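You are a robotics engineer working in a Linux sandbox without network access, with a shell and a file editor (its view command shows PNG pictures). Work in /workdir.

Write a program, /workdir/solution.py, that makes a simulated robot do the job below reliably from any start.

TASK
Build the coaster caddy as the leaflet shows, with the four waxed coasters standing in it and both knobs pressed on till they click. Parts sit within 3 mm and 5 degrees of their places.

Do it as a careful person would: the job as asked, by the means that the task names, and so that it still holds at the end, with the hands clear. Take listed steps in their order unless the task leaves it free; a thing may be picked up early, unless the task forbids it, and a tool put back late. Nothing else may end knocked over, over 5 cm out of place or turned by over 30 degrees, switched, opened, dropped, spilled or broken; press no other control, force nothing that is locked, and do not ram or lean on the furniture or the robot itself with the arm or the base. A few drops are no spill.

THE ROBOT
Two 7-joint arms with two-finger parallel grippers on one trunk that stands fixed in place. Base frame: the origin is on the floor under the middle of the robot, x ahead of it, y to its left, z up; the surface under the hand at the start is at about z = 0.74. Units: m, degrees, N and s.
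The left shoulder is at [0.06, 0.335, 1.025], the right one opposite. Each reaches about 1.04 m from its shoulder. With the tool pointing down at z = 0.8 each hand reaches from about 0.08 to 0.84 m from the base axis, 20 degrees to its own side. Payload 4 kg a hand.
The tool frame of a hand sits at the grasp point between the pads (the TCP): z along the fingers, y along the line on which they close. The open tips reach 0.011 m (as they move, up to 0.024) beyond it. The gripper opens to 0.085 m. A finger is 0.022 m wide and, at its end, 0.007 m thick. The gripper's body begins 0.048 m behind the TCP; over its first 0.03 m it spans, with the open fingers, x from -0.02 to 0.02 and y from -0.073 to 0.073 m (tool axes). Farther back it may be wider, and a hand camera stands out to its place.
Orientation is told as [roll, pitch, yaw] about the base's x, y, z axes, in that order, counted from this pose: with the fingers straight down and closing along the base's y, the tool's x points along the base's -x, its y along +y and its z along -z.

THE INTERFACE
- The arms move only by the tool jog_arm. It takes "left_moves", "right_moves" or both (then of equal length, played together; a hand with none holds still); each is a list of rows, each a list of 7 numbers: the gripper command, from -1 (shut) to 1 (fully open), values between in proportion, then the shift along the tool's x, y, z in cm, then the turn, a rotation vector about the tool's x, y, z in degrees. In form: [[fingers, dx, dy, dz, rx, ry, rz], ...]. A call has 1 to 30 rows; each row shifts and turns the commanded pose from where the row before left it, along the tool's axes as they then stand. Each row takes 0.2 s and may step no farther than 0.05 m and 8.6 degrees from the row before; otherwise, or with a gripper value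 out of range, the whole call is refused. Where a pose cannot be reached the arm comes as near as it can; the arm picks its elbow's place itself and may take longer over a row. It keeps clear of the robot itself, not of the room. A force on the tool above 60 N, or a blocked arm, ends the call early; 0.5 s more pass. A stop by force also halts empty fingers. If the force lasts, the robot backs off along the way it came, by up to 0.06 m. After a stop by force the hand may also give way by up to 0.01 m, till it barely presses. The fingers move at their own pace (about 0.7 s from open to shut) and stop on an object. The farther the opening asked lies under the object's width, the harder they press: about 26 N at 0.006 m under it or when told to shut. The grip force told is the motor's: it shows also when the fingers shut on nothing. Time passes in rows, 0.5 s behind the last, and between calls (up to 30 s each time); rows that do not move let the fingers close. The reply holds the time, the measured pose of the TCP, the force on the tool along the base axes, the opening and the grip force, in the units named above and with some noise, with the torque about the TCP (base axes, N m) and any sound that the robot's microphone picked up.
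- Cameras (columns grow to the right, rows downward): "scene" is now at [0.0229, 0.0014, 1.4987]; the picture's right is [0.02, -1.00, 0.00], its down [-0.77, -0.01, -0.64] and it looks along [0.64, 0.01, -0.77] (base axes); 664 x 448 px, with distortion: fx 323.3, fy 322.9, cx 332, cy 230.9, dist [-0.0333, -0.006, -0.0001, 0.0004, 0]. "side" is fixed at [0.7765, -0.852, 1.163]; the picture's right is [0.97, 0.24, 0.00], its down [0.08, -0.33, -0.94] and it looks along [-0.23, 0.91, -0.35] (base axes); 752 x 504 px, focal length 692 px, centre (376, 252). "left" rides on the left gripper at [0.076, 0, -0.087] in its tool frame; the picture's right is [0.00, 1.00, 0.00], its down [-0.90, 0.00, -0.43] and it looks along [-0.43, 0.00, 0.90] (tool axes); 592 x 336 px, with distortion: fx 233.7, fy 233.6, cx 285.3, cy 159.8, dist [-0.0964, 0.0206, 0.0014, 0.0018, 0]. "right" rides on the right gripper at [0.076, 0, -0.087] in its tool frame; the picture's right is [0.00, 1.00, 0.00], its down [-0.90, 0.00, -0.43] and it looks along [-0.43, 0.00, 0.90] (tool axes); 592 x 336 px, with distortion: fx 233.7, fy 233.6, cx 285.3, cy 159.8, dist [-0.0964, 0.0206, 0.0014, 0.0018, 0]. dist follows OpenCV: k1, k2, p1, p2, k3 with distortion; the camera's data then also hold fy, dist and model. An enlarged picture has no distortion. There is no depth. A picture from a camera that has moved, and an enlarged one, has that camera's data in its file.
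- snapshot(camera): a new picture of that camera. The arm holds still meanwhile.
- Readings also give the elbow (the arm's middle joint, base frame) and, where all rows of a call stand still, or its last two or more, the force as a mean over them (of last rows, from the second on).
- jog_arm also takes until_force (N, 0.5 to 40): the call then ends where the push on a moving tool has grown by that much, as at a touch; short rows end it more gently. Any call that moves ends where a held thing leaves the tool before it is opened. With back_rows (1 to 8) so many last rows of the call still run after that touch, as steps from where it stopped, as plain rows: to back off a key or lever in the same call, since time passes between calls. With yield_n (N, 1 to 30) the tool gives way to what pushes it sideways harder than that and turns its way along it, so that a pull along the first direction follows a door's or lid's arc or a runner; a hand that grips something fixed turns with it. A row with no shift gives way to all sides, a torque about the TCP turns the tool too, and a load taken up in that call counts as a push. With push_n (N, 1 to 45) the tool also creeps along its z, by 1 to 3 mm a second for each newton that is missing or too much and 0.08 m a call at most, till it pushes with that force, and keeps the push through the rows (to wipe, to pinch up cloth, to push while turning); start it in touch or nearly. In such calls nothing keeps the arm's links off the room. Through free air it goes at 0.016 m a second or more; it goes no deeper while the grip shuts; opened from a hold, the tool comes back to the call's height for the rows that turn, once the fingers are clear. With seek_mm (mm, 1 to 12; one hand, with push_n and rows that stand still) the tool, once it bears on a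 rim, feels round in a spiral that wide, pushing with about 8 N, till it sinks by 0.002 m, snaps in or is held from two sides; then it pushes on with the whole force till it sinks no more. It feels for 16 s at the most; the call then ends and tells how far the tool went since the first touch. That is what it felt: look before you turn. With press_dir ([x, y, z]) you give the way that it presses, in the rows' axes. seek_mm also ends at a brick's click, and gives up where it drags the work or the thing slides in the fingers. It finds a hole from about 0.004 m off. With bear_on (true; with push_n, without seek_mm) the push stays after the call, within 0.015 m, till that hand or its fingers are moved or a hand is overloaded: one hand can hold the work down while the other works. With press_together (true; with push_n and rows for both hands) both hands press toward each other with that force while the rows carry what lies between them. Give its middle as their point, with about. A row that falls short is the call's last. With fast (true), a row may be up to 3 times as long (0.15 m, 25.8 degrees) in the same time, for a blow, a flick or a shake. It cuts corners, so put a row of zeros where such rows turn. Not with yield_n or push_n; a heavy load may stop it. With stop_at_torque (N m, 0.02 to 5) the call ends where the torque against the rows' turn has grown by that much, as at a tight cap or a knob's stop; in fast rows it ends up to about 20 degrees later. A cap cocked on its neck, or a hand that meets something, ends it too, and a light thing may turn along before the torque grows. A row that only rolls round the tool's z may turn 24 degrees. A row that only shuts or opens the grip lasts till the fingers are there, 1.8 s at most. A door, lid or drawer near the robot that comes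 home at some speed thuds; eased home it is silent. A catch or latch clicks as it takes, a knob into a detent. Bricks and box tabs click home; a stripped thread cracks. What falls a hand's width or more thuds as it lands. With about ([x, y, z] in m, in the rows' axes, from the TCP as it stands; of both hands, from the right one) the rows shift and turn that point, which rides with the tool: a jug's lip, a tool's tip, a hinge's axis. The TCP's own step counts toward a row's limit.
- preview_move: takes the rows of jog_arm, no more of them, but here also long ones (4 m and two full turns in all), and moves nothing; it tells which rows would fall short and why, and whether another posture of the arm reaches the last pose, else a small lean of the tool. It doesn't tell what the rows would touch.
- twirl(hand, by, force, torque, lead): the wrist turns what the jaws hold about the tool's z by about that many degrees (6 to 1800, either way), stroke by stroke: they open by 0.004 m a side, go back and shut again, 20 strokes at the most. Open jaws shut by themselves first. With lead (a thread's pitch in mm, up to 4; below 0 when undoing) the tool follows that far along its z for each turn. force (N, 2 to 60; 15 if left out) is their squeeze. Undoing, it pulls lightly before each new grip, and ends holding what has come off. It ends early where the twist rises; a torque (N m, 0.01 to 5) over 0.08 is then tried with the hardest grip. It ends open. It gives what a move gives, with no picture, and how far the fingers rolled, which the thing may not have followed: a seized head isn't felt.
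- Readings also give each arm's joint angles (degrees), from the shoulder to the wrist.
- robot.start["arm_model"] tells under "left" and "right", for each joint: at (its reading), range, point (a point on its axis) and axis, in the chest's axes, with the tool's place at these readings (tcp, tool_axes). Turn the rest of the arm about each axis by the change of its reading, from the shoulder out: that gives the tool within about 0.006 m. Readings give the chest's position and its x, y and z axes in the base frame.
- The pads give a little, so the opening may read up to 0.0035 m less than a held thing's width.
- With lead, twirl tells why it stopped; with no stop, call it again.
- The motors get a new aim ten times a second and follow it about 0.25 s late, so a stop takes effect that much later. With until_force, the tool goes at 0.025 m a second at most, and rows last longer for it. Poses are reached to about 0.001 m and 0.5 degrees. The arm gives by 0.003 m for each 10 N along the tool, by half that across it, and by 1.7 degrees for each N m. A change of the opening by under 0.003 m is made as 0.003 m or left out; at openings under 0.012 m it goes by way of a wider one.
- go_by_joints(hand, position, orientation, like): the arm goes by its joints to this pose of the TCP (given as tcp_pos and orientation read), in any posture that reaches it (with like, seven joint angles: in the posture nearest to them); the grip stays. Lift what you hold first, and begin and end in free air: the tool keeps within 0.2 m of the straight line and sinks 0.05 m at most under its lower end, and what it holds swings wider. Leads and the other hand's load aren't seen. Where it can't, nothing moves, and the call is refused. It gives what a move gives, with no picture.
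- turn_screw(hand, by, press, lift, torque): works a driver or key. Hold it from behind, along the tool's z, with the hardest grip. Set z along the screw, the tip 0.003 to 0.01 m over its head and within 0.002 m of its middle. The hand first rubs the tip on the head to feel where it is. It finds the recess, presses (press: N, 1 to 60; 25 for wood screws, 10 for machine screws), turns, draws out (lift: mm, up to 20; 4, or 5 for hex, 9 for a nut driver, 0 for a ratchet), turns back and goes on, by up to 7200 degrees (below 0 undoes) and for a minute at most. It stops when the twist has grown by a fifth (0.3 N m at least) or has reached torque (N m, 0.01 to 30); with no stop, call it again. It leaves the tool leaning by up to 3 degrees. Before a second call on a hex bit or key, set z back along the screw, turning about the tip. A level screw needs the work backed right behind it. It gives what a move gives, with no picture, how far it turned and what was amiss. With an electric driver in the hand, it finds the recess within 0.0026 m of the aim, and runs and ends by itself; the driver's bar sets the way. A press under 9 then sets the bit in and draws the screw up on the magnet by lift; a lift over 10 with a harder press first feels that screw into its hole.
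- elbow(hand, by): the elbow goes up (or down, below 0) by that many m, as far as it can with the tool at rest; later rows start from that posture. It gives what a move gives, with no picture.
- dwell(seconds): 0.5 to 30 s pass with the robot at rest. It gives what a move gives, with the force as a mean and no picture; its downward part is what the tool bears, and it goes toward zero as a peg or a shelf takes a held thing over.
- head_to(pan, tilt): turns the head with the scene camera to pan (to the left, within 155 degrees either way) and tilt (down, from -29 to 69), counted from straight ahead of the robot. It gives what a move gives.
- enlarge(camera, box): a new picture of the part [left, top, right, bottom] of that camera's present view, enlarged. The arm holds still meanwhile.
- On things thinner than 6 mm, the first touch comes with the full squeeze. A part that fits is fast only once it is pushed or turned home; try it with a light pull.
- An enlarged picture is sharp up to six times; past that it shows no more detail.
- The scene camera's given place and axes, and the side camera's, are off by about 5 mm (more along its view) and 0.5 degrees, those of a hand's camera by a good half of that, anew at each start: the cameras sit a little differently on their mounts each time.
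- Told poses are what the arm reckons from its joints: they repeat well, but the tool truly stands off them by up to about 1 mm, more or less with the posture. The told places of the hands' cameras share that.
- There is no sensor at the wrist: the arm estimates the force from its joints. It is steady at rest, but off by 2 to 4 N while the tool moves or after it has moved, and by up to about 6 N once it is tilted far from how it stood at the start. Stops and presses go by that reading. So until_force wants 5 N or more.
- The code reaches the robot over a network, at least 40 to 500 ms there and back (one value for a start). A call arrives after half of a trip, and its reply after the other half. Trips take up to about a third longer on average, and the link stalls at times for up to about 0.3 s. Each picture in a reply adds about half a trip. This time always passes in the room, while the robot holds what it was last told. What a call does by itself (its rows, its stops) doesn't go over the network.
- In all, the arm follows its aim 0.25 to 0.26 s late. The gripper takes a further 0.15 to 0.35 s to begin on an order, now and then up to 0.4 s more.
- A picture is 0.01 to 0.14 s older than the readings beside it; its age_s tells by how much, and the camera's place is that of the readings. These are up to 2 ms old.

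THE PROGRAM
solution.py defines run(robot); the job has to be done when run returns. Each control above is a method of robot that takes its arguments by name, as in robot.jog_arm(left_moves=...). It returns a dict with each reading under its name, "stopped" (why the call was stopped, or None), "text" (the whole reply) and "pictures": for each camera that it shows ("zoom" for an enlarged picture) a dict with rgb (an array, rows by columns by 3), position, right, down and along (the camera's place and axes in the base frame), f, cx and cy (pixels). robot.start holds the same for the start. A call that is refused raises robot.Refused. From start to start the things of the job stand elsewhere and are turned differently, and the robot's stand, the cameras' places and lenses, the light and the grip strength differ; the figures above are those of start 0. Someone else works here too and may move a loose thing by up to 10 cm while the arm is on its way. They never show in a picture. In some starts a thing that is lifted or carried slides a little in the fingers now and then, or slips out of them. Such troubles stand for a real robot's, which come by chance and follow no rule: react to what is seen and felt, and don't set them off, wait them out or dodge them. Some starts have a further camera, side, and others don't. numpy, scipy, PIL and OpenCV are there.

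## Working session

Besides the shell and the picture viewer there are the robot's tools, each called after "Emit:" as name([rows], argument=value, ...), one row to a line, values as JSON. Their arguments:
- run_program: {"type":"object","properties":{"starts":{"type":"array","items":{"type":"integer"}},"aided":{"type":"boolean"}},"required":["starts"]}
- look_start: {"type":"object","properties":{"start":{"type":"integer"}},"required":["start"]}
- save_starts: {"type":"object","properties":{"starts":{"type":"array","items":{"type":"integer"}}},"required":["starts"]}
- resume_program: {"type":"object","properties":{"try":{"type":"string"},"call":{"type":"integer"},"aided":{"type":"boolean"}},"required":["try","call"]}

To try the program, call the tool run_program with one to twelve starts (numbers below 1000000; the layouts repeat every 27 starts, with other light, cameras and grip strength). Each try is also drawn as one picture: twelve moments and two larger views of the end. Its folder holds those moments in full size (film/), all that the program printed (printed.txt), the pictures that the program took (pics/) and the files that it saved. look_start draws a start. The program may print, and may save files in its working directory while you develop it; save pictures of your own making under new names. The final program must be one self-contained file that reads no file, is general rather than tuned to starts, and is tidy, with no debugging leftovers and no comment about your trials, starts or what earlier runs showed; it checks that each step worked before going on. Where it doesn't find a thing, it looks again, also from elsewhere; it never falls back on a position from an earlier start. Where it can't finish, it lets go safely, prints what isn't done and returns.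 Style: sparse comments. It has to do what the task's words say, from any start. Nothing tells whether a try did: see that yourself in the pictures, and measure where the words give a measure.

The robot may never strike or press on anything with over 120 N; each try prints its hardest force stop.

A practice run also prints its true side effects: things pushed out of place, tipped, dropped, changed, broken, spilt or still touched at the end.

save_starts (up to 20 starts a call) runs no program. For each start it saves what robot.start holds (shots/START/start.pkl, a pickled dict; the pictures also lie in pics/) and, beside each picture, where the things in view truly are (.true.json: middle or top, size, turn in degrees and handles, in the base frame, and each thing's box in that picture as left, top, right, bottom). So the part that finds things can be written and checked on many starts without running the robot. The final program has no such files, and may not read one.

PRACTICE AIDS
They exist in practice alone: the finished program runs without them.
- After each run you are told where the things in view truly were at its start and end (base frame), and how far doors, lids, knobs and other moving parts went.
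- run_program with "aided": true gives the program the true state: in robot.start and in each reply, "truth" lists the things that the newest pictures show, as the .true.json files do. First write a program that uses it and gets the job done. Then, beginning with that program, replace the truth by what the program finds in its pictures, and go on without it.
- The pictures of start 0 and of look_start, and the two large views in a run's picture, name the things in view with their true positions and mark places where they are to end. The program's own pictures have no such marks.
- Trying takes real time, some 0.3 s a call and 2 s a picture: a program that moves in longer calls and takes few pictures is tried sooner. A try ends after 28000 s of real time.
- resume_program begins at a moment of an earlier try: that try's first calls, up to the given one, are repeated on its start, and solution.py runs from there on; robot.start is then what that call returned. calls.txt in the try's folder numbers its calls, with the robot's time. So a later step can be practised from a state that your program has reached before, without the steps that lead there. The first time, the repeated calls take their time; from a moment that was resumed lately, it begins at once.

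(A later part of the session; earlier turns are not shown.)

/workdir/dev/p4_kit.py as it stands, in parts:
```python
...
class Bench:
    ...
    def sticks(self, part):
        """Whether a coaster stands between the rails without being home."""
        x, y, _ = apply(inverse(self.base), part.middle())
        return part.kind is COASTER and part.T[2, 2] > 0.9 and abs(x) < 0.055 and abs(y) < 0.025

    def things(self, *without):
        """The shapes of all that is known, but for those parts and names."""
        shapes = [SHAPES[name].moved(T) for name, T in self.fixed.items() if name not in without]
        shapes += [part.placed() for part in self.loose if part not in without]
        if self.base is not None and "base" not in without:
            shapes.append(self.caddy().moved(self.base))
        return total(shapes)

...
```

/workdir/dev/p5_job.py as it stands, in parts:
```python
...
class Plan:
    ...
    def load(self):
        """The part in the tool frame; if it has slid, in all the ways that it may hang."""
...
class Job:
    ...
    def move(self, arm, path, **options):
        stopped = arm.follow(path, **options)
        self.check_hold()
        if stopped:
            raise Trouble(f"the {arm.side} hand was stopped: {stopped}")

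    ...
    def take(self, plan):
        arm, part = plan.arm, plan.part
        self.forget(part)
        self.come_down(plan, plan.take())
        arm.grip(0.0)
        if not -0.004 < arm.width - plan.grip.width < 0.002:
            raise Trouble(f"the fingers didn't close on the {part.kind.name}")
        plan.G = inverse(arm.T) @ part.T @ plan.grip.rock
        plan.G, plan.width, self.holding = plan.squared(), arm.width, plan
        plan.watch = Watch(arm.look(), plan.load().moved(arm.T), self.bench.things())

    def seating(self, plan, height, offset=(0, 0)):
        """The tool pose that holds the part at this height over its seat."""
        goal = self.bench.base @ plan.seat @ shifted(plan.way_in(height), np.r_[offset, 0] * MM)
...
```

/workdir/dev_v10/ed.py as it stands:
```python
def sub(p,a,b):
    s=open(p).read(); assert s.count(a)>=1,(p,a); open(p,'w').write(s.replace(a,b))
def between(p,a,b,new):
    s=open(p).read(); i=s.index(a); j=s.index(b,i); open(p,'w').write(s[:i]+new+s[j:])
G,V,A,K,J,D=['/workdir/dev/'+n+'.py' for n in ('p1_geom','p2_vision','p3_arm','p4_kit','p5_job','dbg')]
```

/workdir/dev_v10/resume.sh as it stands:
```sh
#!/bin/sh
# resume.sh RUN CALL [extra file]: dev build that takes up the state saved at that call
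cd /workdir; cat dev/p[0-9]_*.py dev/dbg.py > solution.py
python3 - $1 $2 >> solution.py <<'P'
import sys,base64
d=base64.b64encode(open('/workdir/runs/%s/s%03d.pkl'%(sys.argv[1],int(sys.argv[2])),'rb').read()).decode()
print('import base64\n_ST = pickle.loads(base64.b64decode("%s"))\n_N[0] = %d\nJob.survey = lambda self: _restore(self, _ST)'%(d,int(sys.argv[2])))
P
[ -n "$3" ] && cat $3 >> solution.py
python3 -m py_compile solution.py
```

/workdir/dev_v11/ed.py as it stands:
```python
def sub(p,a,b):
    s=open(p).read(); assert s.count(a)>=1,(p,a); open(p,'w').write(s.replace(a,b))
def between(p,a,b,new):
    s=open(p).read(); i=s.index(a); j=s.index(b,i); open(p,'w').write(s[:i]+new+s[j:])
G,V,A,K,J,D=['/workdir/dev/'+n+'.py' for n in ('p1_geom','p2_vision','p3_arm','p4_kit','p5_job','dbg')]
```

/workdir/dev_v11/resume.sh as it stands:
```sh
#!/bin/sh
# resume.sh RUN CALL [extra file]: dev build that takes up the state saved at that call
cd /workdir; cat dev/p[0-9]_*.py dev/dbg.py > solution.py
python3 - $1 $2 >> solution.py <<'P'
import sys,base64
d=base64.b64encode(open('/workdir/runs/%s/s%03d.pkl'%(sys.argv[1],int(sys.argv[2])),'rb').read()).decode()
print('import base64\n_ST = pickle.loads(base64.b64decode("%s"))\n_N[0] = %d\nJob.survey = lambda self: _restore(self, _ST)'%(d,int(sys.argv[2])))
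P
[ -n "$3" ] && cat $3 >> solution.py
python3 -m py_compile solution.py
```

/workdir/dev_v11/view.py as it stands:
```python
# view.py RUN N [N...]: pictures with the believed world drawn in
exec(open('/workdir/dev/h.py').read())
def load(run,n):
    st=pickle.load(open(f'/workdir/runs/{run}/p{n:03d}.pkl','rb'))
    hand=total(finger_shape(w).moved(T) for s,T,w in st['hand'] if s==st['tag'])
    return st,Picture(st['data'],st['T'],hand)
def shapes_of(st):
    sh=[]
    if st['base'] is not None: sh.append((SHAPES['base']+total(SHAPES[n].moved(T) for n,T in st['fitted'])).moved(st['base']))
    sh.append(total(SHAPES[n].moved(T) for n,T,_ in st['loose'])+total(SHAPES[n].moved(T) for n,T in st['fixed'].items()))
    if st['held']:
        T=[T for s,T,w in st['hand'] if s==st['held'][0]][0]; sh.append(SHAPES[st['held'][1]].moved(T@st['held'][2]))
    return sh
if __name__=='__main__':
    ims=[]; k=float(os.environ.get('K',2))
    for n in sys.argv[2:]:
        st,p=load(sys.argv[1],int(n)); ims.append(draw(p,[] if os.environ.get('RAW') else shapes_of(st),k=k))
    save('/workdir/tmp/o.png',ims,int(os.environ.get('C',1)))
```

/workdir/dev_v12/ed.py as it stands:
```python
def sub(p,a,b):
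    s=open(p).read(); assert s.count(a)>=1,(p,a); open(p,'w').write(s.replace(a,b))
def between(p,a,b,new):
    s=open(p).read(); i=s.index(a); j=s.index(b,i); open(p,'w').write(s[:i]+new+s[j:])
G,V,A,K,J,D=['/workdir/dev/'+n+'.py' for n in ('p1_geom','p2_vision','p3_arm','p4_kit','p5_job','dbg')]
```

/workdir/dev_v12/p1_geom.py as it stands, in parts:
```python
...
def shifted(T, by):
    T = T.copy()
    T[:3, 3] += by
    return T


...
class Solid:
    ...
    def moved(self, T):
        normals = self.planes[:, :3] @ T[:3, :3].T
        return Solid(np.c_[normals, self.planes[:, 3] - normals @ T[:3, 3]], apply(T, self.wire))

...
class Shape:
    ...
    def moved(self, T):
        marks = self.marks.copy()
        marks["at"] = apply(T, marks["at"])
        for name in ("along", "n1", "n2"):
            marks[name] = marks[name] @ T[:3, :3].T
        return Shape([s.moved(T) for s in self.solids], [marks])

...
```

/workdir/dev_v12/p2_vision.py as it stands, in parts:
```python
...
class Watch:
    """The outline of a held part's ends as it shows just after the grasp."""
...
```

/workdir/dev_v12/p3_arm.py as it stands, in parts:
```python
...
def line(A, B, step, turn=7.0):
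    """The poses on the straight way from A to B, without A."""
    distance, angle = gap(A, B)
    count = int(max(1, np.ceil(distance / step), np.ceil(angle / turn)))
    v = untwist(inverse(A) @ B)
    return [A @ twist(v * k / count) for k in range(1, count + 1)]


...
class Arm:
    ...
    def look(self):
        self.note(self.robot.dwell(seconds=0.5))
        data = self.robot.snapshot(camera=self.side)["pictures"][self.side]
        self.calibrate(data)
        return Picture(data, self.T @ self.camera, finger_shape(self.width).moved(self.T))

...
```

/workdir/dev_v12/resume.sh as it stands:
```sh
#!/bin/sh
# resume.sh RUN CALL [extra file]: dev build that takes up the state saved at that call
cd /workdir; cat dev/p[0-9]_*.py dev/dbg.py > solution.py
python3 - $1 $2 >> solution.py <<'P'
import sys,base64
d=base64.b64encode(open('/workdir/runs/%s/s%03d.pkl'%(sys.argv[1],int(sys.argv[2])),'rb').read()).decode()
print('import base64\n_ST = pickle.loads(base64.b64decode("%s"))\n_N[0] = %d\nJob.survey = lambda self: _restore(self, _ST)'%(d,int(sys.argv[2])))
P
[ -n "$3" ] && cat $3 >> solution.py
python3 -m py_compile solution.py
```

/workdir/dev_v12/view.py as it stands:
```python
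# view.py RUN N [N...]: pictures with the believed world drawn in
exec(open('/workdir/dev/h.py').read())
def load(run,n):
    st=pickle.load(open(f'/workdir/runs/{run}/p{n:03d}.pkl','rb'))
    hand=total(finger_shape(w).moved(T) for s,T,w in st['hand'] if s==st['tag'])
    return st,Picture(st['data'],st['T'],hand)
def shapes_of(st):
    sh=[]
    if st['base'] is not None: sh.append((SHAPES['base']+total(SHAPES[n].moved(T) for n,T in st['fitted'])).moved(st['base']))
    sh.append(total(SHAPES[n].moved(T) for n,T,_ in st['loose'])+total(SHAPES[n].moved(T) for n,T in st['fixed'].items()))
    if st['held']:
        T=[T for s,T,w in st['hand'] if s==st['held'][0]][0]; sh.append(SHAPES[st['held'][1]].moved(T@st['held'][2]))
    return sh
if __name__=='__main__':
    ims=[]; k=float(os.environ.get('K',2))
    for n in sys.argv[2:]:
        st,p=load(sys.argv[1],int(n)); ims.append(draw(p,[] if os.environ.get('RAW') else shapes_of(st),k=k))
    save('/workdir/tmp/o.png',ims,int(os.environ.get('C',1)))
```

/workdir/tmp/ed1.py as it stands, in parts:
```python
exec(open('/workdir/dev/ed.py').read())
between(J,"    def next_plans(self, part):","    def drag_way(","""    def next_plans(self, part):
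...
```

```bash
cd /workdir && python3 - <<'E'
exec(open('/workdir/dev/ed.py').read())
sub(J,'''        plan.watch = Watch(arm.look(), plan.load().moved(arm.T), self.bench.things())
''','''        plan.watch = Watch(arm.look(), plan.load().moved(arm.T), self.bench.things())
        if self.bench.sticks(part):  # out the way that it leans
            self.move(arm, line(arm.aim, shifted(arm.aim, 0.055 * part.T[:3, 2]), 0.003), until_force=12)
''')
E
cat tmp/e7.py; dev/resume.sh 066_start156 399 tmp/e7.py
```

```text
_ds = Job.do_step
def _ds2(self, kind):
    if kind in (BAR, KNOB): raise Trouble("enough")
    _ds(self, kind)
Job.do_step = _ds2
```

Emit:
resume_program(try="066_start156", call=399, aided=true)

```text
start 156: the program ran to its end; ended at 841 s after 36 calls; force stops 0; side effects: none; picture: runs/067_start156/film.png
truly, at the start (base frame, m): caddy base middle [0.377, -0.197, 0.75], turned -124.0 degrees; waxed coaster middle [0.435, 0.099, 0.792], turned 0.0 degrees; waxed coaster middle [0.435, 0.053, 0.792], turned 0.0 degrees; waxed coaster middle [0.435, 0.007, 0.792], turned 0.0 degrees; waxed coaster middle [0.435, -0.039, 0.792], turned 0.0 degrees; caddy end piece middle [0.435, -0.373, 0.83], turned -90.0 degrees; caddy rail middle [0.229, -0.021, 0.751], turned -93.0 degrees; caddy end piece middle [0.435, -0.437, 0.83], turned -90.0 degrees; caddy rail middle [0.312, 0.02, 0.751], turned -105.0 degrees; caddy handle bar middle [0.328, -0.504, 0.746], turned 171.0 degrees; caddy knob middle [0.55, -0.495, 0.751], turned 132.0 degrees; caddy knob middle [0.332, -0.355, 0.751], turned 126.0 degrees; red hose plug middle [0.395, -0.578, 0.747], turned -90.0 degrees; red hose plug middle [0.395, -0.632, 0.747],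 turned -90.0 degrees; green hose plug middle [0.395, -0.69, 0.747], turned -90.0 degrees; green hose plug middle [0.395, -0.744, 0.747], turned -90.0 degrees
truly, at the end (base frame, m): caddy base middle [0.376, -0.201, 0.75], turned -125.0 degrees; waxed coaster middle [0.355, -0.233, 0.793], turned -35.0 degrees; waxed coaster middle [0.368, -0.211, 0.793], turned -35.0 degrees; waxed coaster middle [0.383, -0.19, 0.793], turned -35.0 degrees; waxed coaster middle [0.398, -0.168, 0.793], turned -35.0 degrees; caddy end piece middle [0.414, -0.147, 0.831], turned -125.0 degrees; caddy rail middle [0.331, -0.169, 0.787], turned -125.0 degrees; caddy end piece middle [0.338, -0.255, 0.831], turned -125.0 degrees; caddy rail middle [0.421, -0.232, 0.787], turned -125.0 degrees; caddy handle bar middle [0.328, -0.504, 0.746], turned 171.0 degrees; caddy knob middle [0.55, -0.495, 0.751], turned 132.0 degrees; caddy knob middle [0.332, -0.355, 0.751], turned 126.0 degrees; green trainer hose middle [0.303, -0.755, 0.744]; red trainer hose middle [0.303, -0.643, 0.744]; green hose plug middle [0.395, -0.744, 0.747], turned -90.0 degrees; green hose plug middle [0.395, -0.69, 0.747], turned -90.0 degrees
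Stopped: enough. Not fitted: 1 x handle bar, 2 x knob.
```

```bash
cd /workdir && cut -c1-250 runs/067_start156/log.txt
```

```text
 691 STATE at call 399
 693   #400 preview every row is in reach
 694   #401 t768 r 2  [0.3568, -0.2333, 0.9576] [0.0, 0.0, -119.3] F [-0.1, 0.0, 0.8] w 0.0851 J [ 23   7   6 117  -1  56  44]  
 698   #402 t773 r 18  [0.1303, -0.75, 1.0804] [0.0, 0.1, -129.9] F [1.4, 1.3, 2.2] w 0.0851 J [-46  20  51  83 -15  85 146]  
 699   #403 preview every row is in reach
 699 PLAN coaster Grip left cost 8.50 part (348.4 -228.5 754.0 | [ -0.    9.  -35.1]) grip (-43.2 0.0 102.6 | [  0. -20.   0.]) rock 0 seat (-39.0 0.0 -14.0 | [  0.   0. -90.]) 2
 699   #404 preview every row is in reach
 701   #405 t775 l 1  [0.1307, 0.7495, 1.081] [0.0, -0.1, 130.0] F [-1.1, 0.8, -0.3] w 0.0851 J [-38  22  63  83 -20  86 151]  
 706   #406 t781 l 27  [0.2776, 0.0213, 0.9656] [-5.2, -6.4, 5.2] F [0.1, 0.2, -0.5] w 0.0851 J [ 54  10  -4 112   5  50 114]  
 708   #407 t784 l 7  [0.3271, -0.2128, 0.9525] [0.0, -10.8, -35.2] F [1.0, 0.5, -1.2] w 0.0851 J [ 60  38 -11  71  15  63 141]  
 710   #409 snapshot left
 710     fit check_base sup 0.87 m 0.67 n 863 chg [-0.11  0.53 -0.59  0.23  0.27  0.17] (375.4 -200.3 759.4 | [0.2 0.3 0.2])
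 710     fit check_part sup 1.00 m 0.73 n 26 chg [ 0.09 -0.48 -0.6  -0.03 -0.01 -0.  ] (331.9 -354.8 739.4 | [-0. -0.  0.])
 710     fit check_part sup 1.00 m 0.73 n 26 chg [ 0.09 -0.48 -0.6  -0.03 -0.01 -0.  ] (331.9 -354.8 739.4 | [-0. -0.  0.])
 710     fit check_part sup 0.92 m 0.59 n 26 chg [-0.92  5.16 -0.57  0.   -0.    0.  ] (549.5 -494.0 739.4 | [ 0. -0. -0.])
 710     fit check_part sup 0.92 m 0.60 n 26 chg [ 0.74 -0.4  -0.44  0.   -0.    0.  ] (549.2 -493.5 739.6 | [ 0. -0. -0.])
 710     fit check_part sup 0.96 m 0.80 n 84 chg [-0.8   0.33 -0.25 -0.01  0.07  0.04] (347.6 -228.2 753.8 | [-0.   0.1  0. ])
 711     fit check_part sup 0.96 m 0.80 n 84 chg [-0.8   0.33 -0.25 -0.01  0.07  0.04] (347.6 -228.2 753.8 | [-0.   0.1  0. ])
 713   #410 t788 l 4  [0.3259, -0.2123, 0.952] [-0.1, -10.9, -35.0] F [-0.1, -0.5, -1.0] w 0.02 J [ 60  38 -11  71  15  62 140]  
 716   #411 t792 l 18 {'until_force': 10} [0.3261, -0.2121, 0.8613] [-0.1, -10.9, -35.1] F [0.5, 0.2, -1.0] w 0.02 J [ 62  44  -9  79  16  50 138]  
 718   #412 t793 l 2  [0.3261, -0.2122, 0.8617] [-0.1, -10.9, -35.1] F [0.5, 0.1, -1.1] w 0.0148 J [ 62  44  -9  79  16  50 138]  
 721   #414 snapshot left
 727   #415 t800 l 19 {'until_force': 12} [0.3333, -0.2174, 0.9165] [-0.1, -10.9, -35.0] F [-0.4, -1.0, -2.4] w 0.0148 J [ 60  41 -11  73  15  58 140]  
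 730   #416 t803 l 11  [0.3328, -0.2096, 0.974] [-0.1, -10.9, -35.1] F [1.0, -1.4, -1.0] w 0.0148 J [ 60  37 -10  69  13  66 142]  
 735   #417 t807 l 16 {'until_force': 9} [0.3102, -0.2062, 0.9146] [2.2, -23.4, -35.7] F [0.4, -1.0, -1.6] w 0.0148 J [ 71  34  -4  90  27  42 124]  
 738   #419 snapshot left
 738     held [ 1 ] weight 3.06
 738     fit sight sup 0.91 m 0.68 n 87 chg [-0.   -0.01  0.    0.01  0.    0.03] (310.3 -206.2 915.0 | [177.8  23.4 144.3])
 738     fit check_base sup 0.92 m 0.72 n 760 chg [ 0.39 -0.12 -0.99  0.2   0.06  0.07] (375.8 -200.5 759.0 | [0.2 0.1 0.1])
 738       HELD true-believed [ 1.6  0.3 -0.2] tilt 92 rel [ 1.2  0.6 -0.2]
 740   #420 t811 l 7 {'until_force': 7} [0.3111, -0.2068, 0.9021] [2.2, -23.4, -35.7] F [0.2, 0.0, -1.4] w 0.0148 J [ 71  35  -3  91  28  40 123]  
 740       at [0.24 0.3 ] h 56.8
 745   #421 t815 l 16 {'until_force': 7} [0.3126, -0.2076, 0.8643] [2.2, -23.4, -35.7] F [0.6, -1.0, -1.7] w 0.0148 J [ 73  38   0  93  29  35 121]  
 745       at [0.13 0.51] h 19.0
 747   #422 t817 l 8 {'until_force': 7} [0.3113, -0.2078, 0.8592] [2.2, -23.4, -35.7] F [0.5, 0.3, -1.1] w 0.0148 J [ 73  39   0  93  29  34 120]  
 747       at [ 0.24 -0.4 ] h 13.9
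 753   #423 t822 l 18 {'until_force': 7} [0.3153, -0.21, 0.8488] [1.9, -19.9, -35.5] F [0.3, 0.2, -0.4] w 0.0152 J [ 69  41  -4  90  26  37 124] STOP stopped in row 17 (left hand): F
 753       at [ 0.15 -0.26] h 0.7
 755   #424 t823 l 2  [0.3163, -0.2099, 0.8487] [1.9, -19.9, -35.5] F [0.8, -0.6, -1.6] w 0.02 J [ 69  41  -4  90  26  37 124]  
 758   #425 t826 l 9  [0.3146, -0.2112, 0.9192] [1.9, -20.0, -35.5] F [0.3, -0.4, -1.1] w 0.02 J [ 67  36  -7  85  24  47 128]  
 759   #426 t828 l 2  [0.3143, -0.2114, 0.9181] [1.9, -19.9, -35.5] F [0.2, -1.2, -1.9] w 0.0503 J [ 67  36  -7  85  24  47 128]  
 761   #428 snapshot left
 761     fit check_base sup 0.90 m 0.70 n 809 chg [ 0.08  0.22 -0.72  0.24  0.2   0.06] (375.9 -200.2 759.3 | [0.2 0.2 0.1])
 761     fit sits_right sup 0.99 m 0.88 n 78 chg [ 0.06  0.11  0.2  -0.19  0.4   0.31] (353.7 -232.2 746.2 | [ -0.2   0.4 -34.6])
 761     fit sits_right sup 1.00 m 0.87 n 8 chg [-0.04  0.   -0.01 -0.   -0.03  0.  ] (353.7 -232.1 746.2 | [ -0.2   0.4 -34.6])
 761       true caddy base [ -0.6  -0.5 -10. ] yaw 179.9 tilt 0
 761       true waxed coaster [-38.8  -1.6  33. ] yaw -90.1 tilt 90
 761       true waxed coaster [-13.3   0.3  33. ] yaw -90.1 tilt 90
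 761       true waxed coaster [12.5  0.1 33. ] yaw -90.1 tilt 90
 761       true waxed coaster [39.1  0.3 33. ] yaw -90.1 tilt 90
 761       true caddy end piece [65.5 -0.8 71. ] yaw 179.9 tilt 0
 761       true caddy rail [-0.1 54.7 27. ] yaw 179.9 tilt 0
 761       true caddy end piece [-66.6  -0.3  71. ] yaw 179.9 tilt 0
 761       true caddy rail [ -0.2 -55.1  27. ] yaw 179.9 tilt 0
 761 TROUBLE enough
 762   #429 preview every row is in reach
 762   #430 t831 l 1  [0.3139, -0.2115, 0.9338] [1.9, -19.9, -35.5] F [-0.6, -0.9, -2.0] w 0.05 J [ 67  35  -8  84  24  49 129]  
 767   #431 t837 l 27  [0.2738, 0.5782, 1.0322] [-6.0, 2.1, 79.4] F [-0.6, -0.6, -1.6] w 0.0851 J [ -7   4  52 107 -10  71 163]  
 768   #432 t839 l 8  [0.13, 0.7501, 1.0793] [-0.2, 0.2, 130.0] F [0.3, -1.0, -1.5] w 0.0851 J [-37  24  66  83 -22  87 153]  
 770   #433 snapshot left
 770 FINAL left [('caddy base', [0.376, -0.201, 0.75], -125.0, 0), ('waxed coaster', [0.355, -0.233, 0.793], -35.0, 90), ('waxed coaster', [0.368, -0.211, 0.793], -35.0, 90), ('waxed coaster', [0.383, -0.19, 0.793], -35.0, 90), ('waxed coaster', [0.3
 771   #434 snapshot right
 771 FINAL right [('caddy base', [0.376, -0.201, 0.75], -125.0, 0), ('waxed coaster', [0.355, -0.233, 0.793], -35.0, 90), ('waxed coaster', [0.368, -0.211, 0.793], -35.0, 90), ('waxed coaster', [0.383, -0.19, 0.793], -35.0, 90), ('waxed coaster', [0.
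 772   #435 snapshot scene
 772 FINAL scene [('caddy base', [0.376, -0.201, 0.75], -125.0, 0), ('waxed coaster', [0.355, -0.233, 0.793], -35.0, 90), ('waxed coaster', [0.368, -0.211, 0.793], -35.0, 90), ('waxed coaster', [0.383, -0.19, 0.793], -35.0, 90), ('waxed coaster', [0.
 772 end
```

```bash
cd /workdir && for s in 154 160 162 159; do echo == $s; grep -n "PLAN\|TROUBLE\|LOCATED\|truth\|DROP" runs/066_start$s/log.txt | cut -c1-230 | awk '/DROP|TROUBLE/{f=1} f' | grep -v "seat (" | head -40; done
```

```text
== 154
309: 479 DROP coaster row 12 of 20 held (589.0 60.2 815.5 | [ -2.1   3.3 125.1]) on base (-22.5 70.3 55.5 | [-2.1  3.3 90.3])
310: 479 TROUBLE the coaster slipped out
338: 525 LOCATED coaster True loose [('(407.7 78.7 751.3 | [-80.5   4.6 -68.5])', array([451.5,  95.3, 759.1]))] fitted 6
339: 525       truth [([0.45, 0.236, 0.792], 45.0, 90), ([0.452, 0.096, 0.759], 21.0, 11), ([0.659, 0.023, 0.793], 125.0, 90), ([0.68, 0.038, 0.793], 125.0, 90), ([0.815, 0.163, 0.873], -45.0, 0)]
342: 533 PLAN coaster Drag left cost -0.89 part (407.7 78.7 751.3 | [-80.5   4.6 -68.5]) grip (0.0 -23.7 47.5 | [ 90. -90.   0.]) rock 11 seat False 0.0
382: 580 LOCATED coaster True loose [('(475.9 48.4 747.5 | [-90.    0.   42.2])', array([443.9,  83.5, 747.5]))] fitted 6
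383: 580       truth [([0.45, 0.236, 0.792], 45.0, 90), ([0.444, 0.084, 0.747], 42.0, 0), ([0.659, 0.023, 0.793], 125.0, 90), ([0.68, 0.038, 0.793], 125.0, 90), ([0.815, 0.163, 0.873], -45.0, 0)]
386: 583 PLAN coaster Pivot left cost 0.16 part (475.9 48.4 747.5 | [-90.    0.   42.2]) grip (-69.0 -22.5 44.0 | [-90.2   2.9 176. ]) rock 0 seat False 0.0
523: 719 DROP handle bar row 12 of 18 held (669.8 -15.1 920.3 | [   0.     0.1 -145.5]) on base (0.7 -40.1 160.3 | [  0.    0.1 179.9])
524: 719 TROUBLE the handle bar slipped out
553: 757 LOCATED handle bar True loose [('(892.8 1.2 786.9 | [-30.1  37.2  -2.6])', array([896. ,   4.1, 791.1]))] fitted 8
554: 757       truth [([0.681, -0.034, 0.803], 35.0, 15)]
556: 757 TROUBLE the handle bar can't be reached
614: 808 LOCATED handle bar True loose [('(912.8 12.7 752.4 | [-41.8  38.4 -10.7])', array([916.3,  16.1, 755.9]))] fitted 8
615: 808       truth [([0.681, -0.034, 0.803], 35.0, 15)]
617: 809 TROUBLE the handle bar can't be reached
671: 859 LOCATED handle bar True loose [('(863.0 48.6 770.2 | [-49.7 -19.6 -61. ])', array([866.4,  52. , 773.9]))] fitted 8
672: 859       truth [([0.681, -0.034, 0.803], 35.0, 15)]
674: 861 TROUBLE the handle bar can't be reached
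745: 930 LOCATED handle bar False loose [] fitted 8
746: 930       truth [([0.681, -0.034, 0.803], 35.0, 15)]
777: 976 LOCATED handle bar False loose [] fitted 8
778: 976       truth [([0.681, -0.034, 0.803], 35.0, 15)]
807:1015 LOCATED handle bar True loose [('(680.3 -33.2 797.6 | [ -15.    -0.  -145.1])', array([681.2, -34.5, 803.4]))] fitted 8
808:1015       truth [([0.681, -0.034, 0.803], 35.0, 15)]
811:1020 PLAN handle bar Drag right cost 0.99 part (680.3 -33.2 797.6 | [ -15.    -0.  -145.1]) grip (0.0 0.0 28.2 | [ 0.  0. 90.]) rock 15 seat False 0.0
856:1076 LOCATED handle bar True loose [('(666.1 -111.4 740.0 | [   0.     0.  -162.4])', array([ 666.1, -111.4,  746. ]))] fitted 8
857:1076       truth [([0.666, -0.111, 0.746], 18.0, 180)]
== 160
349: 526 DROP coaster row 12 of 17 held (486.0 -134.1 860.8 | [ 2.1 -3.4  5.4]) on base (1.1 40.5 100.8 | [  2.1  -3.4 -90. ])
350: 526 TROUBLE the coaster slipped out
378: 565 LOCATED coaster True loose [('(430.7 -113.8 769.2 | [ -2.7 -38.7   2.5])', array([ 401. , -112.9,  806.3]))] fitted 7
379: 565       truth [([0.401, -0.113, 0.807], 3.0, 87), ([0.528, -0.145, 0.793], 6.0, 90), ([0.527, -0.119, 0.793], 6.0, 90), ([0.524, -0.093, 0.793], 6.0, 90)]
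532: 755 DROP knob row 12 of 18 held (478.8 -30.8 908.9 | [-0.   0.1 35.5]) on base (106.4 39.2 148.9 | [ -0.    0.1 -60.2])
533: 755 TROUBLE the knob slipped out
560: 799 LOCATED knob True loose [('(518.5 11.2 750.0 | [ 90.    0.  -52.2])', array([509.8,   4.4, 750. ]))] fitted 10
561: 799       truth [([0.51, 0.005, 0.75], -53.0, 90), ([0.535, -0.198, 0.915], 62.0, 0)]
564: 806 PLAN knob Drag right cost 0.17 part (518.5 11.2 750.0 | [ 90.    0.  -52.2]) grip (0.0 33.7 11.0 | [ 90. -15. 180.]) rock 0 seat False 0.0
605: 861 LOCATED knob True loose [('(512.0 24.3 750.0 | [ 90.   -0.  -41.2])', array([504.7,  16. , 750. ]))] fitted 10
606: 861       truth [([0.505, 0.017, 0.75], -41.0, 90), ([0.535, -0.198, 0.915], 62.0, 0)]
609: 867 PLAN knob Drag right cost 0.15 part (512.0 24.3 750.0 | [ 90.   -0.  -41.2]) grip (0.0 33.7 11.0 | [ 90. -15. 180.]) rock 0 seat False 0.0
649: 923 LOCATED knob True loose [('(493.5 37.9 750.0 | [ 90.    0.  -18.6])', array([490. ,  27.5, 750. ]))] fitted 10
650: 923       truth [([0.49, 0.028, 0.75], 161.0, 90), ([0.535, -0.198, 0.915], 62.0, 0)]
653: 928 PLAN knob Drag right cost 0.81 part (493.5 37.9 750.0 | [ 90.    0.  -18.6]) grip (0.0 33.7 11.0 | [-90.  15.   0.]) rock 0 seat False 0.0
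698: 990 LOCATED knob True loose [('(477.9 43.0 750.0 | [ 90.    0.  -13.2])', array([475.4,  32.3, 750. ]))] fitted 10
699: 990       truth [([0.475, 0.032, 0.75], 167.0, 90), ([0.535, -0.198, 0.915], 62.0, 0)]
702:1024 PLAN knob Grip left cost 2.18 part (477.9 43.0 750.0 | [ 90.    0.  -13.2]) grip (0.0 18.8 23.0 | [-0. 60. 90.]) rock 0 seat False 0.0
== 162
397: 591 TROUBLE the coaster doesn't sit right
425: 628 LOCATED coaster True loose [] fitted 8
426: 628       truth [([0.697, -0.006, 0.793], 46.0, 90), ([0.679, 0.013, 0.793], 45.0, 90), ([0.66, 0.03, 0.793], 45.0, 90), ([0.642, 0.049, 0.793], 45.0, 90), ([0.833, 0.122, 0.873], -45.0, 0)]
447: 659 DROP handle bar row 12 of 18 held (641.4 -7.5 919.7 | [  0.1  -0.  135.1]) on base (0.1 41.1 159.7 | [ 0.1 -0.  -0. ])
448: 659 TROUBLE the handle bar slipped out
482: 711 LOCATED handle bar True loose [('(518.4 -115.7 745.5 | [  0.    0.  -37.7])', array([ 518.4, -115.7,  751.5]))] fitted 8
483: 711       truth [([0.518, -0.115, 0.746], -38.0, 0)]
571: 826 LOCATED knob False loose [] fitted 9
572: 826       truth [([0.85, -0.244, 0.751], 105.0, 0), ([0.04, -0.174, 0.056], -109.0, 90)]
594: 871 DROP knob row 12 of 17 held (580.7 67.7 921.6 | [  0.    0.3 -14.5]) on base (96.6 30.4 161.6 | [   0.     0.3 -149.7])
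595: 871 TROUBLE the knob slipped out
626: 917 LOCATED knob True loose [('(575.7 63.6 762.0 | [-180.     0.  -178.2])', array([575.7,  63.6, 751. ]))] fitted 9
627: 917       truth [([0.575, 0.064, 0.751], 74.0, 0), ([0.04, -0.174, 0.056], -109.0, 90)]
634:1020 PLAN knob Drag right cost 2.30 part (575.7 63.6 762.0 | [-180.     0.  -178.2]) grip (5.7 5.7 -22.2 | [-180.   20. -135.]) rock 0 seat False 0.0
676:1087 LOCATED knob True loose [('(525.3 19.5 740.0 | [  0.    0.  -94.3])', array([525.3,  19.5, 751. ]))] fitted 9
677:1087       truth [([0.525, 0.02, 0.751], 87.0, 0), ([0.04, -0.174, 0.056], -109.0, 90)]
802:1270 LOCATED knob False loose [] fitted 10
803:1270       truth [([0.623, 0.067, 0.915], 106.0, 0), ([0.04, -0.174, 0.056], -109.0, 90)]
832:1319 LOCATED knob False loose [] fitted 10
833:1319       truth [([0.623, 0.067, 0.915], 106.0, 0), ([0.04, -0.174, 0.056], -109.0, 90)]
864:1381 LOCATED knob False loose [] fitted 10
865:1381       truth [([0.623, 0.067, 0.915], 106.0, 0), ([0.04, -0.174, 0.056], -108.0, 90)]
893:1424 LOCATED knob False loose [] fitted 10
894:1424       truth [([0.623, 0.067, 0.915], 106.0, 0), ([0.04, -0.174, 0.056], -108.0, 90)]
925:1477 LOCATED knob False loose [] fitted 10
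926:1477       truth [([0.623, 0.067, 0.915], 106.0, 0), ([0.04, -0.174, 0.056], -108.0, 90)]
953:1515 LOCATED knob False loose [] fitted 10
954:1515       truth [([0.623, 0.067, 0.915], 106.0, 0), ([0.04, -0.174, 0.056], -108.0, 90)]
955:1515 TROUBLE the knob wasn't found
== 159
67: 101 DROP end piece row 16 of 24 held (432.7 -218.2 783.6 | [-0.2  0.  -0.2]) on base (-125.7 -0.5 23.6 | [ -0.2   0.  -90. ])
68: 101 TROUBLE the end piece slipped out
95: 144 LOCATED end piece True loose [('(426.2 -234.8 750.6 | [ 74.2  -0.9 176.3])', array([ 430.9, -167.4,  769.8]))] fitted 1
96: 144       truth [([0.432, -0.026, 0.831], -90.0, 0), ([0.431, -0.167, 0.769], -90.0, 74)]
99: 151 PLAN end piece Grip right cost 0.19 part (426.2 -234.8 750.6 | [ 74.2  -0.9 176.3]) grip (0.0 20.0 145.0 | [-90. -90.   0.]) rock 0 seat False 0.0
178: 277 TROUBLE the rail slipped out
207: 321 LOCATED rail True loose [('(275.3 95.9 740.0 | [  0.    0.  -92.4])', array([275.3,  95.9, 751. ]))] fitted 2
208: 321       truth [([0.275, 0.096, 0.751], -93.0, 0), ([0.324, 0.138, 0.751], -89.0, 0)]
280: 451 DROP rail row 5 of 17 held (485.4 -88.1 861.8 | [ 0.   0.1 89.9]) on base (3.7 -54.4 101.8 | [0.  0.1 0.1])
281: 451 TROUBLE the rail slipped out
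312: 511 LOCATED rail True loose [('(485.8 -89.2 792.5 | [-13.8   0.1 -90.5])', array([488.5, -89.2, 803.1]))] fitted 3
313: 511       truth [([0.376, -0.093, 0.787], -90.0, 0), ([0.489, -0.089, 0.803], -90.0, 14)]
391: 605 TROUBLE the coaster slid in the fingers
420: 645 TROUBLE the left hand was stopped: the pose is out of reach
451: 682 LOCATED coaster True loose [('(265.8 -329.7 740.0 | [  0.    0.  -30.1])', array([ 265.8, -329.7,  787.5]))] fitted 4
452: 682       truth [([0.435, 0.199, 0.792], 0.0, 90), ([0.435, 0.153, 0.792], 0.0, 90), ([0.435, 0.107, 0.792], 0.0, 90), ([0.266, -0.329, 0.787], -30.0, 90)]
517: 747 TROUBLE the coaster slipped out
548: 789 LOCATED coaster True loose [('(435.3 106.8 745.5 | [-0.  0.  0.])', array([435.3, 106.8, 793. ]))] fitted 5
549: 789       truth [([0.435, 0.199, 0.792], 0.0, 90), ([0.435, 0.153, 0.792], 0.0, 90), ([0.435, 0.107, 0.792], 0.0, 90), ([0.428, -0.052, 0.793], -179.0, 90), ([0.633, -0.078, 0.873], -93.0, 0)]
659: 918 TROUBLE the coaster slid in the fingers
```

```bash
cd /workdir && sed -n 523,560p runs/066_start154/log.txt | cut -c1-220; grep -n "locate score" runs/066_start154/log.txt; grep -n "def locate" -A60 dev/p2_vision.py
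```

```text
 719 DROP handle bar row 12 of 18 held (669.8 -15.1 920.3 | [   0.     0.1 -145.5]) on base (0.7 -40.1 160.3 | [  0.    0.1 179.9])
 719 TROUBLE the handle bar slipped out
 720   #344 preview every row is in reach
 721   #345 preview every row is in reach
 722   #346 t625 r 6  [0.6653, -0.0173, 1.0568] [-0.1, 12.1, -145.5] F [0.6, -2.0, 1.0] w 0.0 J [ 17  50 -35  34  27  88  -2]  
 725   #347 t630 r 22  [0.5997, -0.1592, 1.0669] [-0.1, -29.9, 64.0] F [0.7, -1.1, 1.8] w 0.0851 J [  -9   25  -20   80  -18   60 -117]  
 727   #349 snapshot right
 727   #350 preview every row is in reach
 727   #351 preview every row is in reach
 728   #352 t632 r 1  [0.5998, -0.1588, 1.0668] [-0.2, -29.9, 64.2] F [0.8, -1.1, 1.7] w 0.0851 J [  -9   25  -20   80  -18   60 -117]  
 731   #353 t638 r 27  [0.5532, -0.0171, 1.0673] [19.4, 10.6, -116.2] F [0.8, -1.9, 0.8] w 0.0851 J [ 14  31 -44  73  40  72   2]  
 733   #354 t641 r 14  [0.5261, 0.0551, 1.0674] [-0.3, -29.8, -26.0] F [0.5, -2.9, -0.2] w 0.0851 J [ 33  44 -50  58  62  96  82]  
 735   #356 snapshot right
 735   #357 preview every row is in reach
 735   #358 preview every row is in reach
 736   #359 t644 r 1  [0.5263, 0.055, 1.067] [-0.3, -29.8, -26.2] F [0.3, -3.1, -0.2] w 0.0851 J [ 33  44 -50  58  62  95  81]  
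 739   #360 t650 r 27  [0.6027, -0.0384, 1.0736] [-10.4, 9.3, 150.7] F [-0.2, -3.0, 1.0] w 0.0851 J [ 15  36 -32  57  23  78 -70]  
 741   #361 t653 r 13  [0.6368, -0.083, 1.07] [-0.1, -15.0, 63.8] F [0.4, -1.2, 1.1] w 0.0851 J [  10   38  -18   51    1   81 -140]  
 743   #363 snapshot right
 743   #364 preview every row is in reach
 744   #365 preview every row is in reach
 744   #366 t655 r 1  [0.6371, -0.0829, 1.07] [-0.1, -15.0, 64.0] F [0.0, -1.2, 0.8] w 0.0851 J [  10   38  -18   50    1   81 -139]  
 747   #367 t661 r 27  [0.6114, -0.0442, 1.0698] [8.7, 9.8, -111.3] F [1.5, -2.4, 1.5] w 0.0851 J [  7  42 -51  55  36  83  22]  
 750   #368 t665 r 17  [0.595, -0.0209, 1.0699] [-0.2, -15.0, 4.0] F [0.7, -2.1, 0.4] w 0.0851 J [  9  46 -67  56  55  90 126]  
 751   #370 snapshot right
 751     fit check_base sup 0.68 m 0.51 n 908 chg [ 0.89 -0.48  0.12 -0.02  0.01 -0.07] (647.4 17.0 760.1 | [-0.   0.  -0.1])
 751     fit check_base sup 0.83 m 0.65 n 943 chg [-1.18  0.33  1.03 -0.09  0.03 -0.03] (646.2 17.4 761.0 | [-0.1  0.  -0. ])
 751     fit check_base sup 0.68 m 0.52 n 962 chg [ 1.05 -0.02  0.04 -0.05 -0.05  0.13] (647.2 17.4 760.0 | [-0.  -0.1  0.1])
 751     fit check_base sup 0.79 m 0.60 n 971 chg [-0.45 -0.55  0.92 -0.01 -0.14  0.02] (646.8 16.8 760.9 | [-0.  -0.1  0. ])
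 757   locate score 0.12 match 0.36 n 216 (892.8 1.2 786.9 | [-30.1  37.2  -2.6])
 757 LOCATED handle bar True loose [('(892.8 1.2 786.9 | [-30.1  37.2  -2.6])', array([896. ,   4.1, 791.1]))] fitted 8
 757       truth [([0.681, -0.034, 0.803], 35.0, 15)]
 757 STATE at call 370
 757 TROUBLE the handle bar can't be reached
 760   #371 preview every row is in reach
 760   #372 preview every row is in reach
 761   #373 t672 r 1  [0.5947, -0.0205, 1.07] [-0.2, -15.0, 4.0] F [0.7, -1.9, 0.0] w 0.0851 J [  9  46 -67  56  55  90 126]  
 762   #374 t675 r 8  [0.821, -0.0354, 0.952] [-0.2, -29.9, 28.1] F [1.4, -2.5, 0.4] w 0.0851 J [  4  67 -67  39  65  65 167]  
337: 525   locate score 0.26 match 0.54 n 363 (434.1 139.4 762.9 | [ -94.7    9.5 -159.2])
381: 580   locate score 0.41 match 0.74 n 466 (475.9 48.4 747.3 | [-89.7  -0.1  42.2])
552: 757   locate score 0.12 match 0.36 n 216 (892.8 1.2 786.9 | [-30.1  37.2  -2.6])
613: 808   locate score 0.12 match 0.51 n 68 (919.8 19.6 759.4 | [138.2  38.4 -10.7])
670: 859   locate score 0.10 match 0.62 n 101 (863.0 48.6 770.2 | [-49.7 -19.6 -61. ])
744: 930   locate score 0.05 match 0.47 n 111 (874.5 57.0 764.3 | [129.1 -27.5 -64.8])
776: 976   locate score 0.04 match 0.46 n 132 (709.5 -72.7 812.8 | [  33.6  -13.5 -104.3])
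806:1015   locate score 0.29 match 0.72 n 550 (680.3 -33.2 797.6 | [ -15.    -0.  -145.1])
855:1076   locate score 0.36 match 0.72 n 532 (666.1 -111.5 740.1 | [   0.7   -0.2 -162.4])
408:def locate(pictures, shape, wood, starts, screens, same_wood):
409-    """The best fit of a part that lies in any way, from pictures of several sides and poses to start from."""
410-    centre = pose(shape.middle())
411-    centred = shape.moved(inverse(centre))
412-    evidence = [Evidence(picture, centred, wood, screens, same_wood) for picture in pictures]
413-
414-    def tried(T):
415-        guess = fit(pictures, Guess(centred, T, spread(5, 5, 5, 8, 5, 5)), screens, 0.003)
416-        guess.score = np.mean([e.rate(guess.T[None]) for e in evidence]) * guess.match ** 0.5
417-        return guess
418-
419-    chosen = []
420-    for T in climb(evidence, starts @ centre):
421-        chosen += [T] if len(chosen) < 6 and all(centred.apart(T, other) > 0.005 for other in chosen) else []
422-    guesses = sorted(map(tried, chosen), key=lambda guess: -guess.score)
423-    guesses += [tried(guess.T @ pose(yaw=yaw, roll=roll))
424-                for guess, yaw, roll in product(guesses[:2], (0, 180), range(0, 360, 45))]
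425-    best = max(guesses, key=lambda guess: guess.score)
426-    best.shape, best.T = shape, best.T @ inverse(centre)
427-    return best
428-
429-
430-def engraving(pictures, T, screens):
431-    """For the two faces of a coaster, how much of a pattern shows there; None for a hidden face."""
432-    grid = np.array([(x, 0, z) for x in range(-36, 37, 2) for z in range(12, 84, 2)]) * MM
433-    amounts = []
434-    for side in (-1, 1):
435-        face, best = apply(T, grid + (0, side * 0.0075, 0)), (0.25, None)
436-        for picture in pictures:
437-            pixels = picture.project(face)
438-            free = picture.inside(pixels) & ~picture.hidden(face, screens)
439-            view = free.mean() * unit(picture.eye - face.mean(0)) @ T[:3, 1] * side
440-            if view > best[0]:
441-                best = (view, np.ptp(np.percentile(sample(picture.tones, pixels[None, free])[0, :, 0], (10, 80))))
442-        amounts.append(best[1])
443-    return amounts
```

```bash
cd /workdir && K=1.2 C=2 python3 dev/view.py 066_start154 349 356 363 370 2>&1 | tail -2; sed -n 330,407p dev/p2_vision.py; grep -h "locate score" runs/06[0-6]*/log.txt | awk '{print $4}' | sort -n | tr '\n' ' '
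```

```text
        marks = self.ends.moved(picture.T).marks
        across, found, strength = picture.edges_near(marks, 14)
        sunk = (found - self.at[:, None]) / np.where(self.weight > 0, self.sink, 1)[:, None]
        edge_there = (strength * ((sunk > -1.5) & (sunk < allowed))).max(1) > 0.03
        within = picture.project(marks["at"]) + across * (self.at + allowed * self.sink + 2 * self.inward)[:, None]
        wood_there = sample(picture.woods["pale"] + picture.woods["walnut"], within[None])[0]
        return min(np.average(there, weights=self.weight) for there in (edge_there, wood_there)) < 0.25


class Evidence:
    """Rates many poses of a part at once, by the edges and the wood in a picture that known things don't explain."""

    def __init__(self, picture, shape, wood, screens, same_wood):
        self.picture, self.depth = picture, picture.depth(screens).ravel()
        known, marks = np.zeros_like(picture.edges), picture.visible(screens, Shape())
        pixels, along, across = picture.normals(marks)
        for turn, step in product((-1, 0, 1), (-1.3, 0, 1.3)):
            x, y = np.clip(pixels + step * along, 0, picture.size - 1).round().astype(int).T
            known[(direction_of(*across.T) + turn) % 8, y, x] = 1
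        self.edges = picture.edges * (1 - 0.8 * np.array([cv2.dilate(layer, np.ones((5, 5))) for layer in known]))
        wood = cv2.morphologyEx(picture.woods[wood], cv2.MORPH_CLOSE, np.ones((7, 7)))
        self.new = cv2.erode(picture.without(wood, same_wood), np.ones((3, 3)))
        self.wood = np.maximum(wood, ramp(picture.rgb[..., 1], 55, 40))  # shaded faces have no colour
        weights = np.cumsum(shape.marks["share"] * np.where(shape.marks["smooth"], 0.1, 1.0))
        marks = shape.marks[np.searchsorted(weights, np.linspace(0.5, 71.5, 72) / 72 * weights[-1])]
        self.at, self.along, self.n1, self.n2 = (marks[name].T.astype(np.float32) for name in EDGE.names[:4])
        self.sharp = ~marks["smooth"]

    def focus(self, blur):
        layers = widened(self.edges, blur)
        self.layers = (layers - cv2.GaussianBlur(layers.mean(0), (0, 0), 8) - 0.1).ravel()
        wood, new = widened([self.wood, self.new], blur + 3)
        self.colour = (wood - 1 + 0.15 * new).ravel()

    def rate(self, poses):
        picture = self.picture
        seen = (inverse(picture.T) @ poses).astype(np.float32)
        R, t = seen[:, :3, :3], seen[:, :3, 3:]
        (x, y, z), (u, v, w) = (R @ self.at + t).swapaxes(0, 1), (R @ self.along).swapaxes(0, 1)
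        eye = -(R * t).sum(1)
        f1, f2 = (eye @ n > (n * self.at).sum(0) for n in (self.n1, self.n2))
        x, y = x / np.maximum(z, 0.01), y / np.maximum(z, 0.01)
        r = np.minimum(x * x + y * y, 2.5)
        gain = 1 + r * (float(picture.lens[0]) + r * float(picture.lens[1]))
        i, j = ((a * gain * float(f) + float(c + 0.5)).astype(np.int32)
                for a, f, c in zip((x, y), picture.focal, picture.middle))
        width, height = picture.size.tolist()
        index = (j * width + i).clip(0, width * height - 1)
        free = (i > 0) & (i < width) & (j > 0) & (j < height) & (z < self.depth.take(index) + 0.004)
        edge = self.layers.take(direction_of(v - y * w, x * w - u) * (width * height) + index)
        facing = (f1 ^ f2) | (f1 & self.sharp)
        return (self.colour.take(index) * free).mean(1) + (edge * (facing & free)).sum(1) / (facing.sum(1) + 2)


def climb(evidence, poses):
    """The best poses that random steps from these lead to, best first."""
    def rate(poses):
        batches = np.array_split(poses, len(poses) // 500 + 1)
        return np.concatenate([sum(e.rate(batch) for e in evidence) for batch in batches])

    for blur, keep, rounds in ((6, 3000, 15), (4, 1000, 50), (2.5, 250, 100), (1.5, 60, 100)):
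        for e in evidence:
            e.focus(blur)
        scores = rate(poses)
        order = np.argsort(-scores)
        cells = np.floor(poses[order, :3, 1:].reshape(-1, 9) / np.tile((0.3, 0.3, 0.008), 3))
        order = order[np.sort(np.unique(cells, axis=0, return_index=True)[1])[:keep]]
        poses, scores = poses[order], scores[order]
        for _ in range(rounds):
            steps = RANDOM.normal(size=(len(poses), 6)) * (RANDOM.random((len(poses), 6)) < 0.5) * spread(*[blur] * 6)
            tries = poses.copy()
            tries[:, :3, 3] += (poses[:, :3, :3] @ steps[:, :3, None])[..., 0]
            tries[:, :3, :3] = poses[:, :3, :3] @ Rotation.from_rotvec(steps[:, 3:]).as_matrix()
            new = rate(tries)
            poses[new > scores], scores = tries[new > scores], np.maximum(scores, new)
    return poses[np.argsort(-scores)]


0.01 0.01 0.03 0.03 0.04 0.04 0.04 0.05 0.05 0.05 0.07 0.09 0.09 0.10 0.10 0.10 0.10 0.10 0.10 0.10 0.10 0.10 0.11 0.11 0.11 0.12 0.12 0.12 0.12 0.12 0.12 0.12 0.14 0.14 0.14 0.14 0.14 0.16 0.17 0.17 0.17 0.17 0.18 0.19 0.19 0.19 0.19 0.20 0.20 0.20 0.21 0.21 0.21 0.21 0.21 0.21 0.22 0.22 0.22 0.22 0.22 0.23 0.23 0.23 0.23 0.23 0.23 0.23 0.24 0.24 0.24 0.25 0.25 0.25 0.25 0.25 0.25 0.25 0.25 0.25 0.26 0.26 0.26 0.26 0.26 0.26 0.28 0.28 0.29 0.29 0.29 0.29 0.29 0.29 0.29 0.31 0.31 0.31 0.31 0.32 0.32 0.32 0.32 0.32 0.33 0.33 0.33 0.33 0.33 0.33 0.33 0.33 0.33 0.33 0.34 0.34 0.34 0.34 0.34 0.34 0.35 0.35 0.35 0.36 0.36 0.36 0.36 0.36 0.36 0.37 0.37 0.37 0.37 0.37 0.37 0.37 0.37 0.37 0.37 0.37 0.37 0.38 0.38 0.38 0.38 0.38 0.38 0.38 0.38 0.39 0.39 0.39 0.39 0.39 0.39 0.39 0.39 0.39 0.40 0.40 0.40 0.41 0.41 0.41 0.41 0.43 0.43 0.43 0.43 0.44 0.44 0.45 0.45 0.47 
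```

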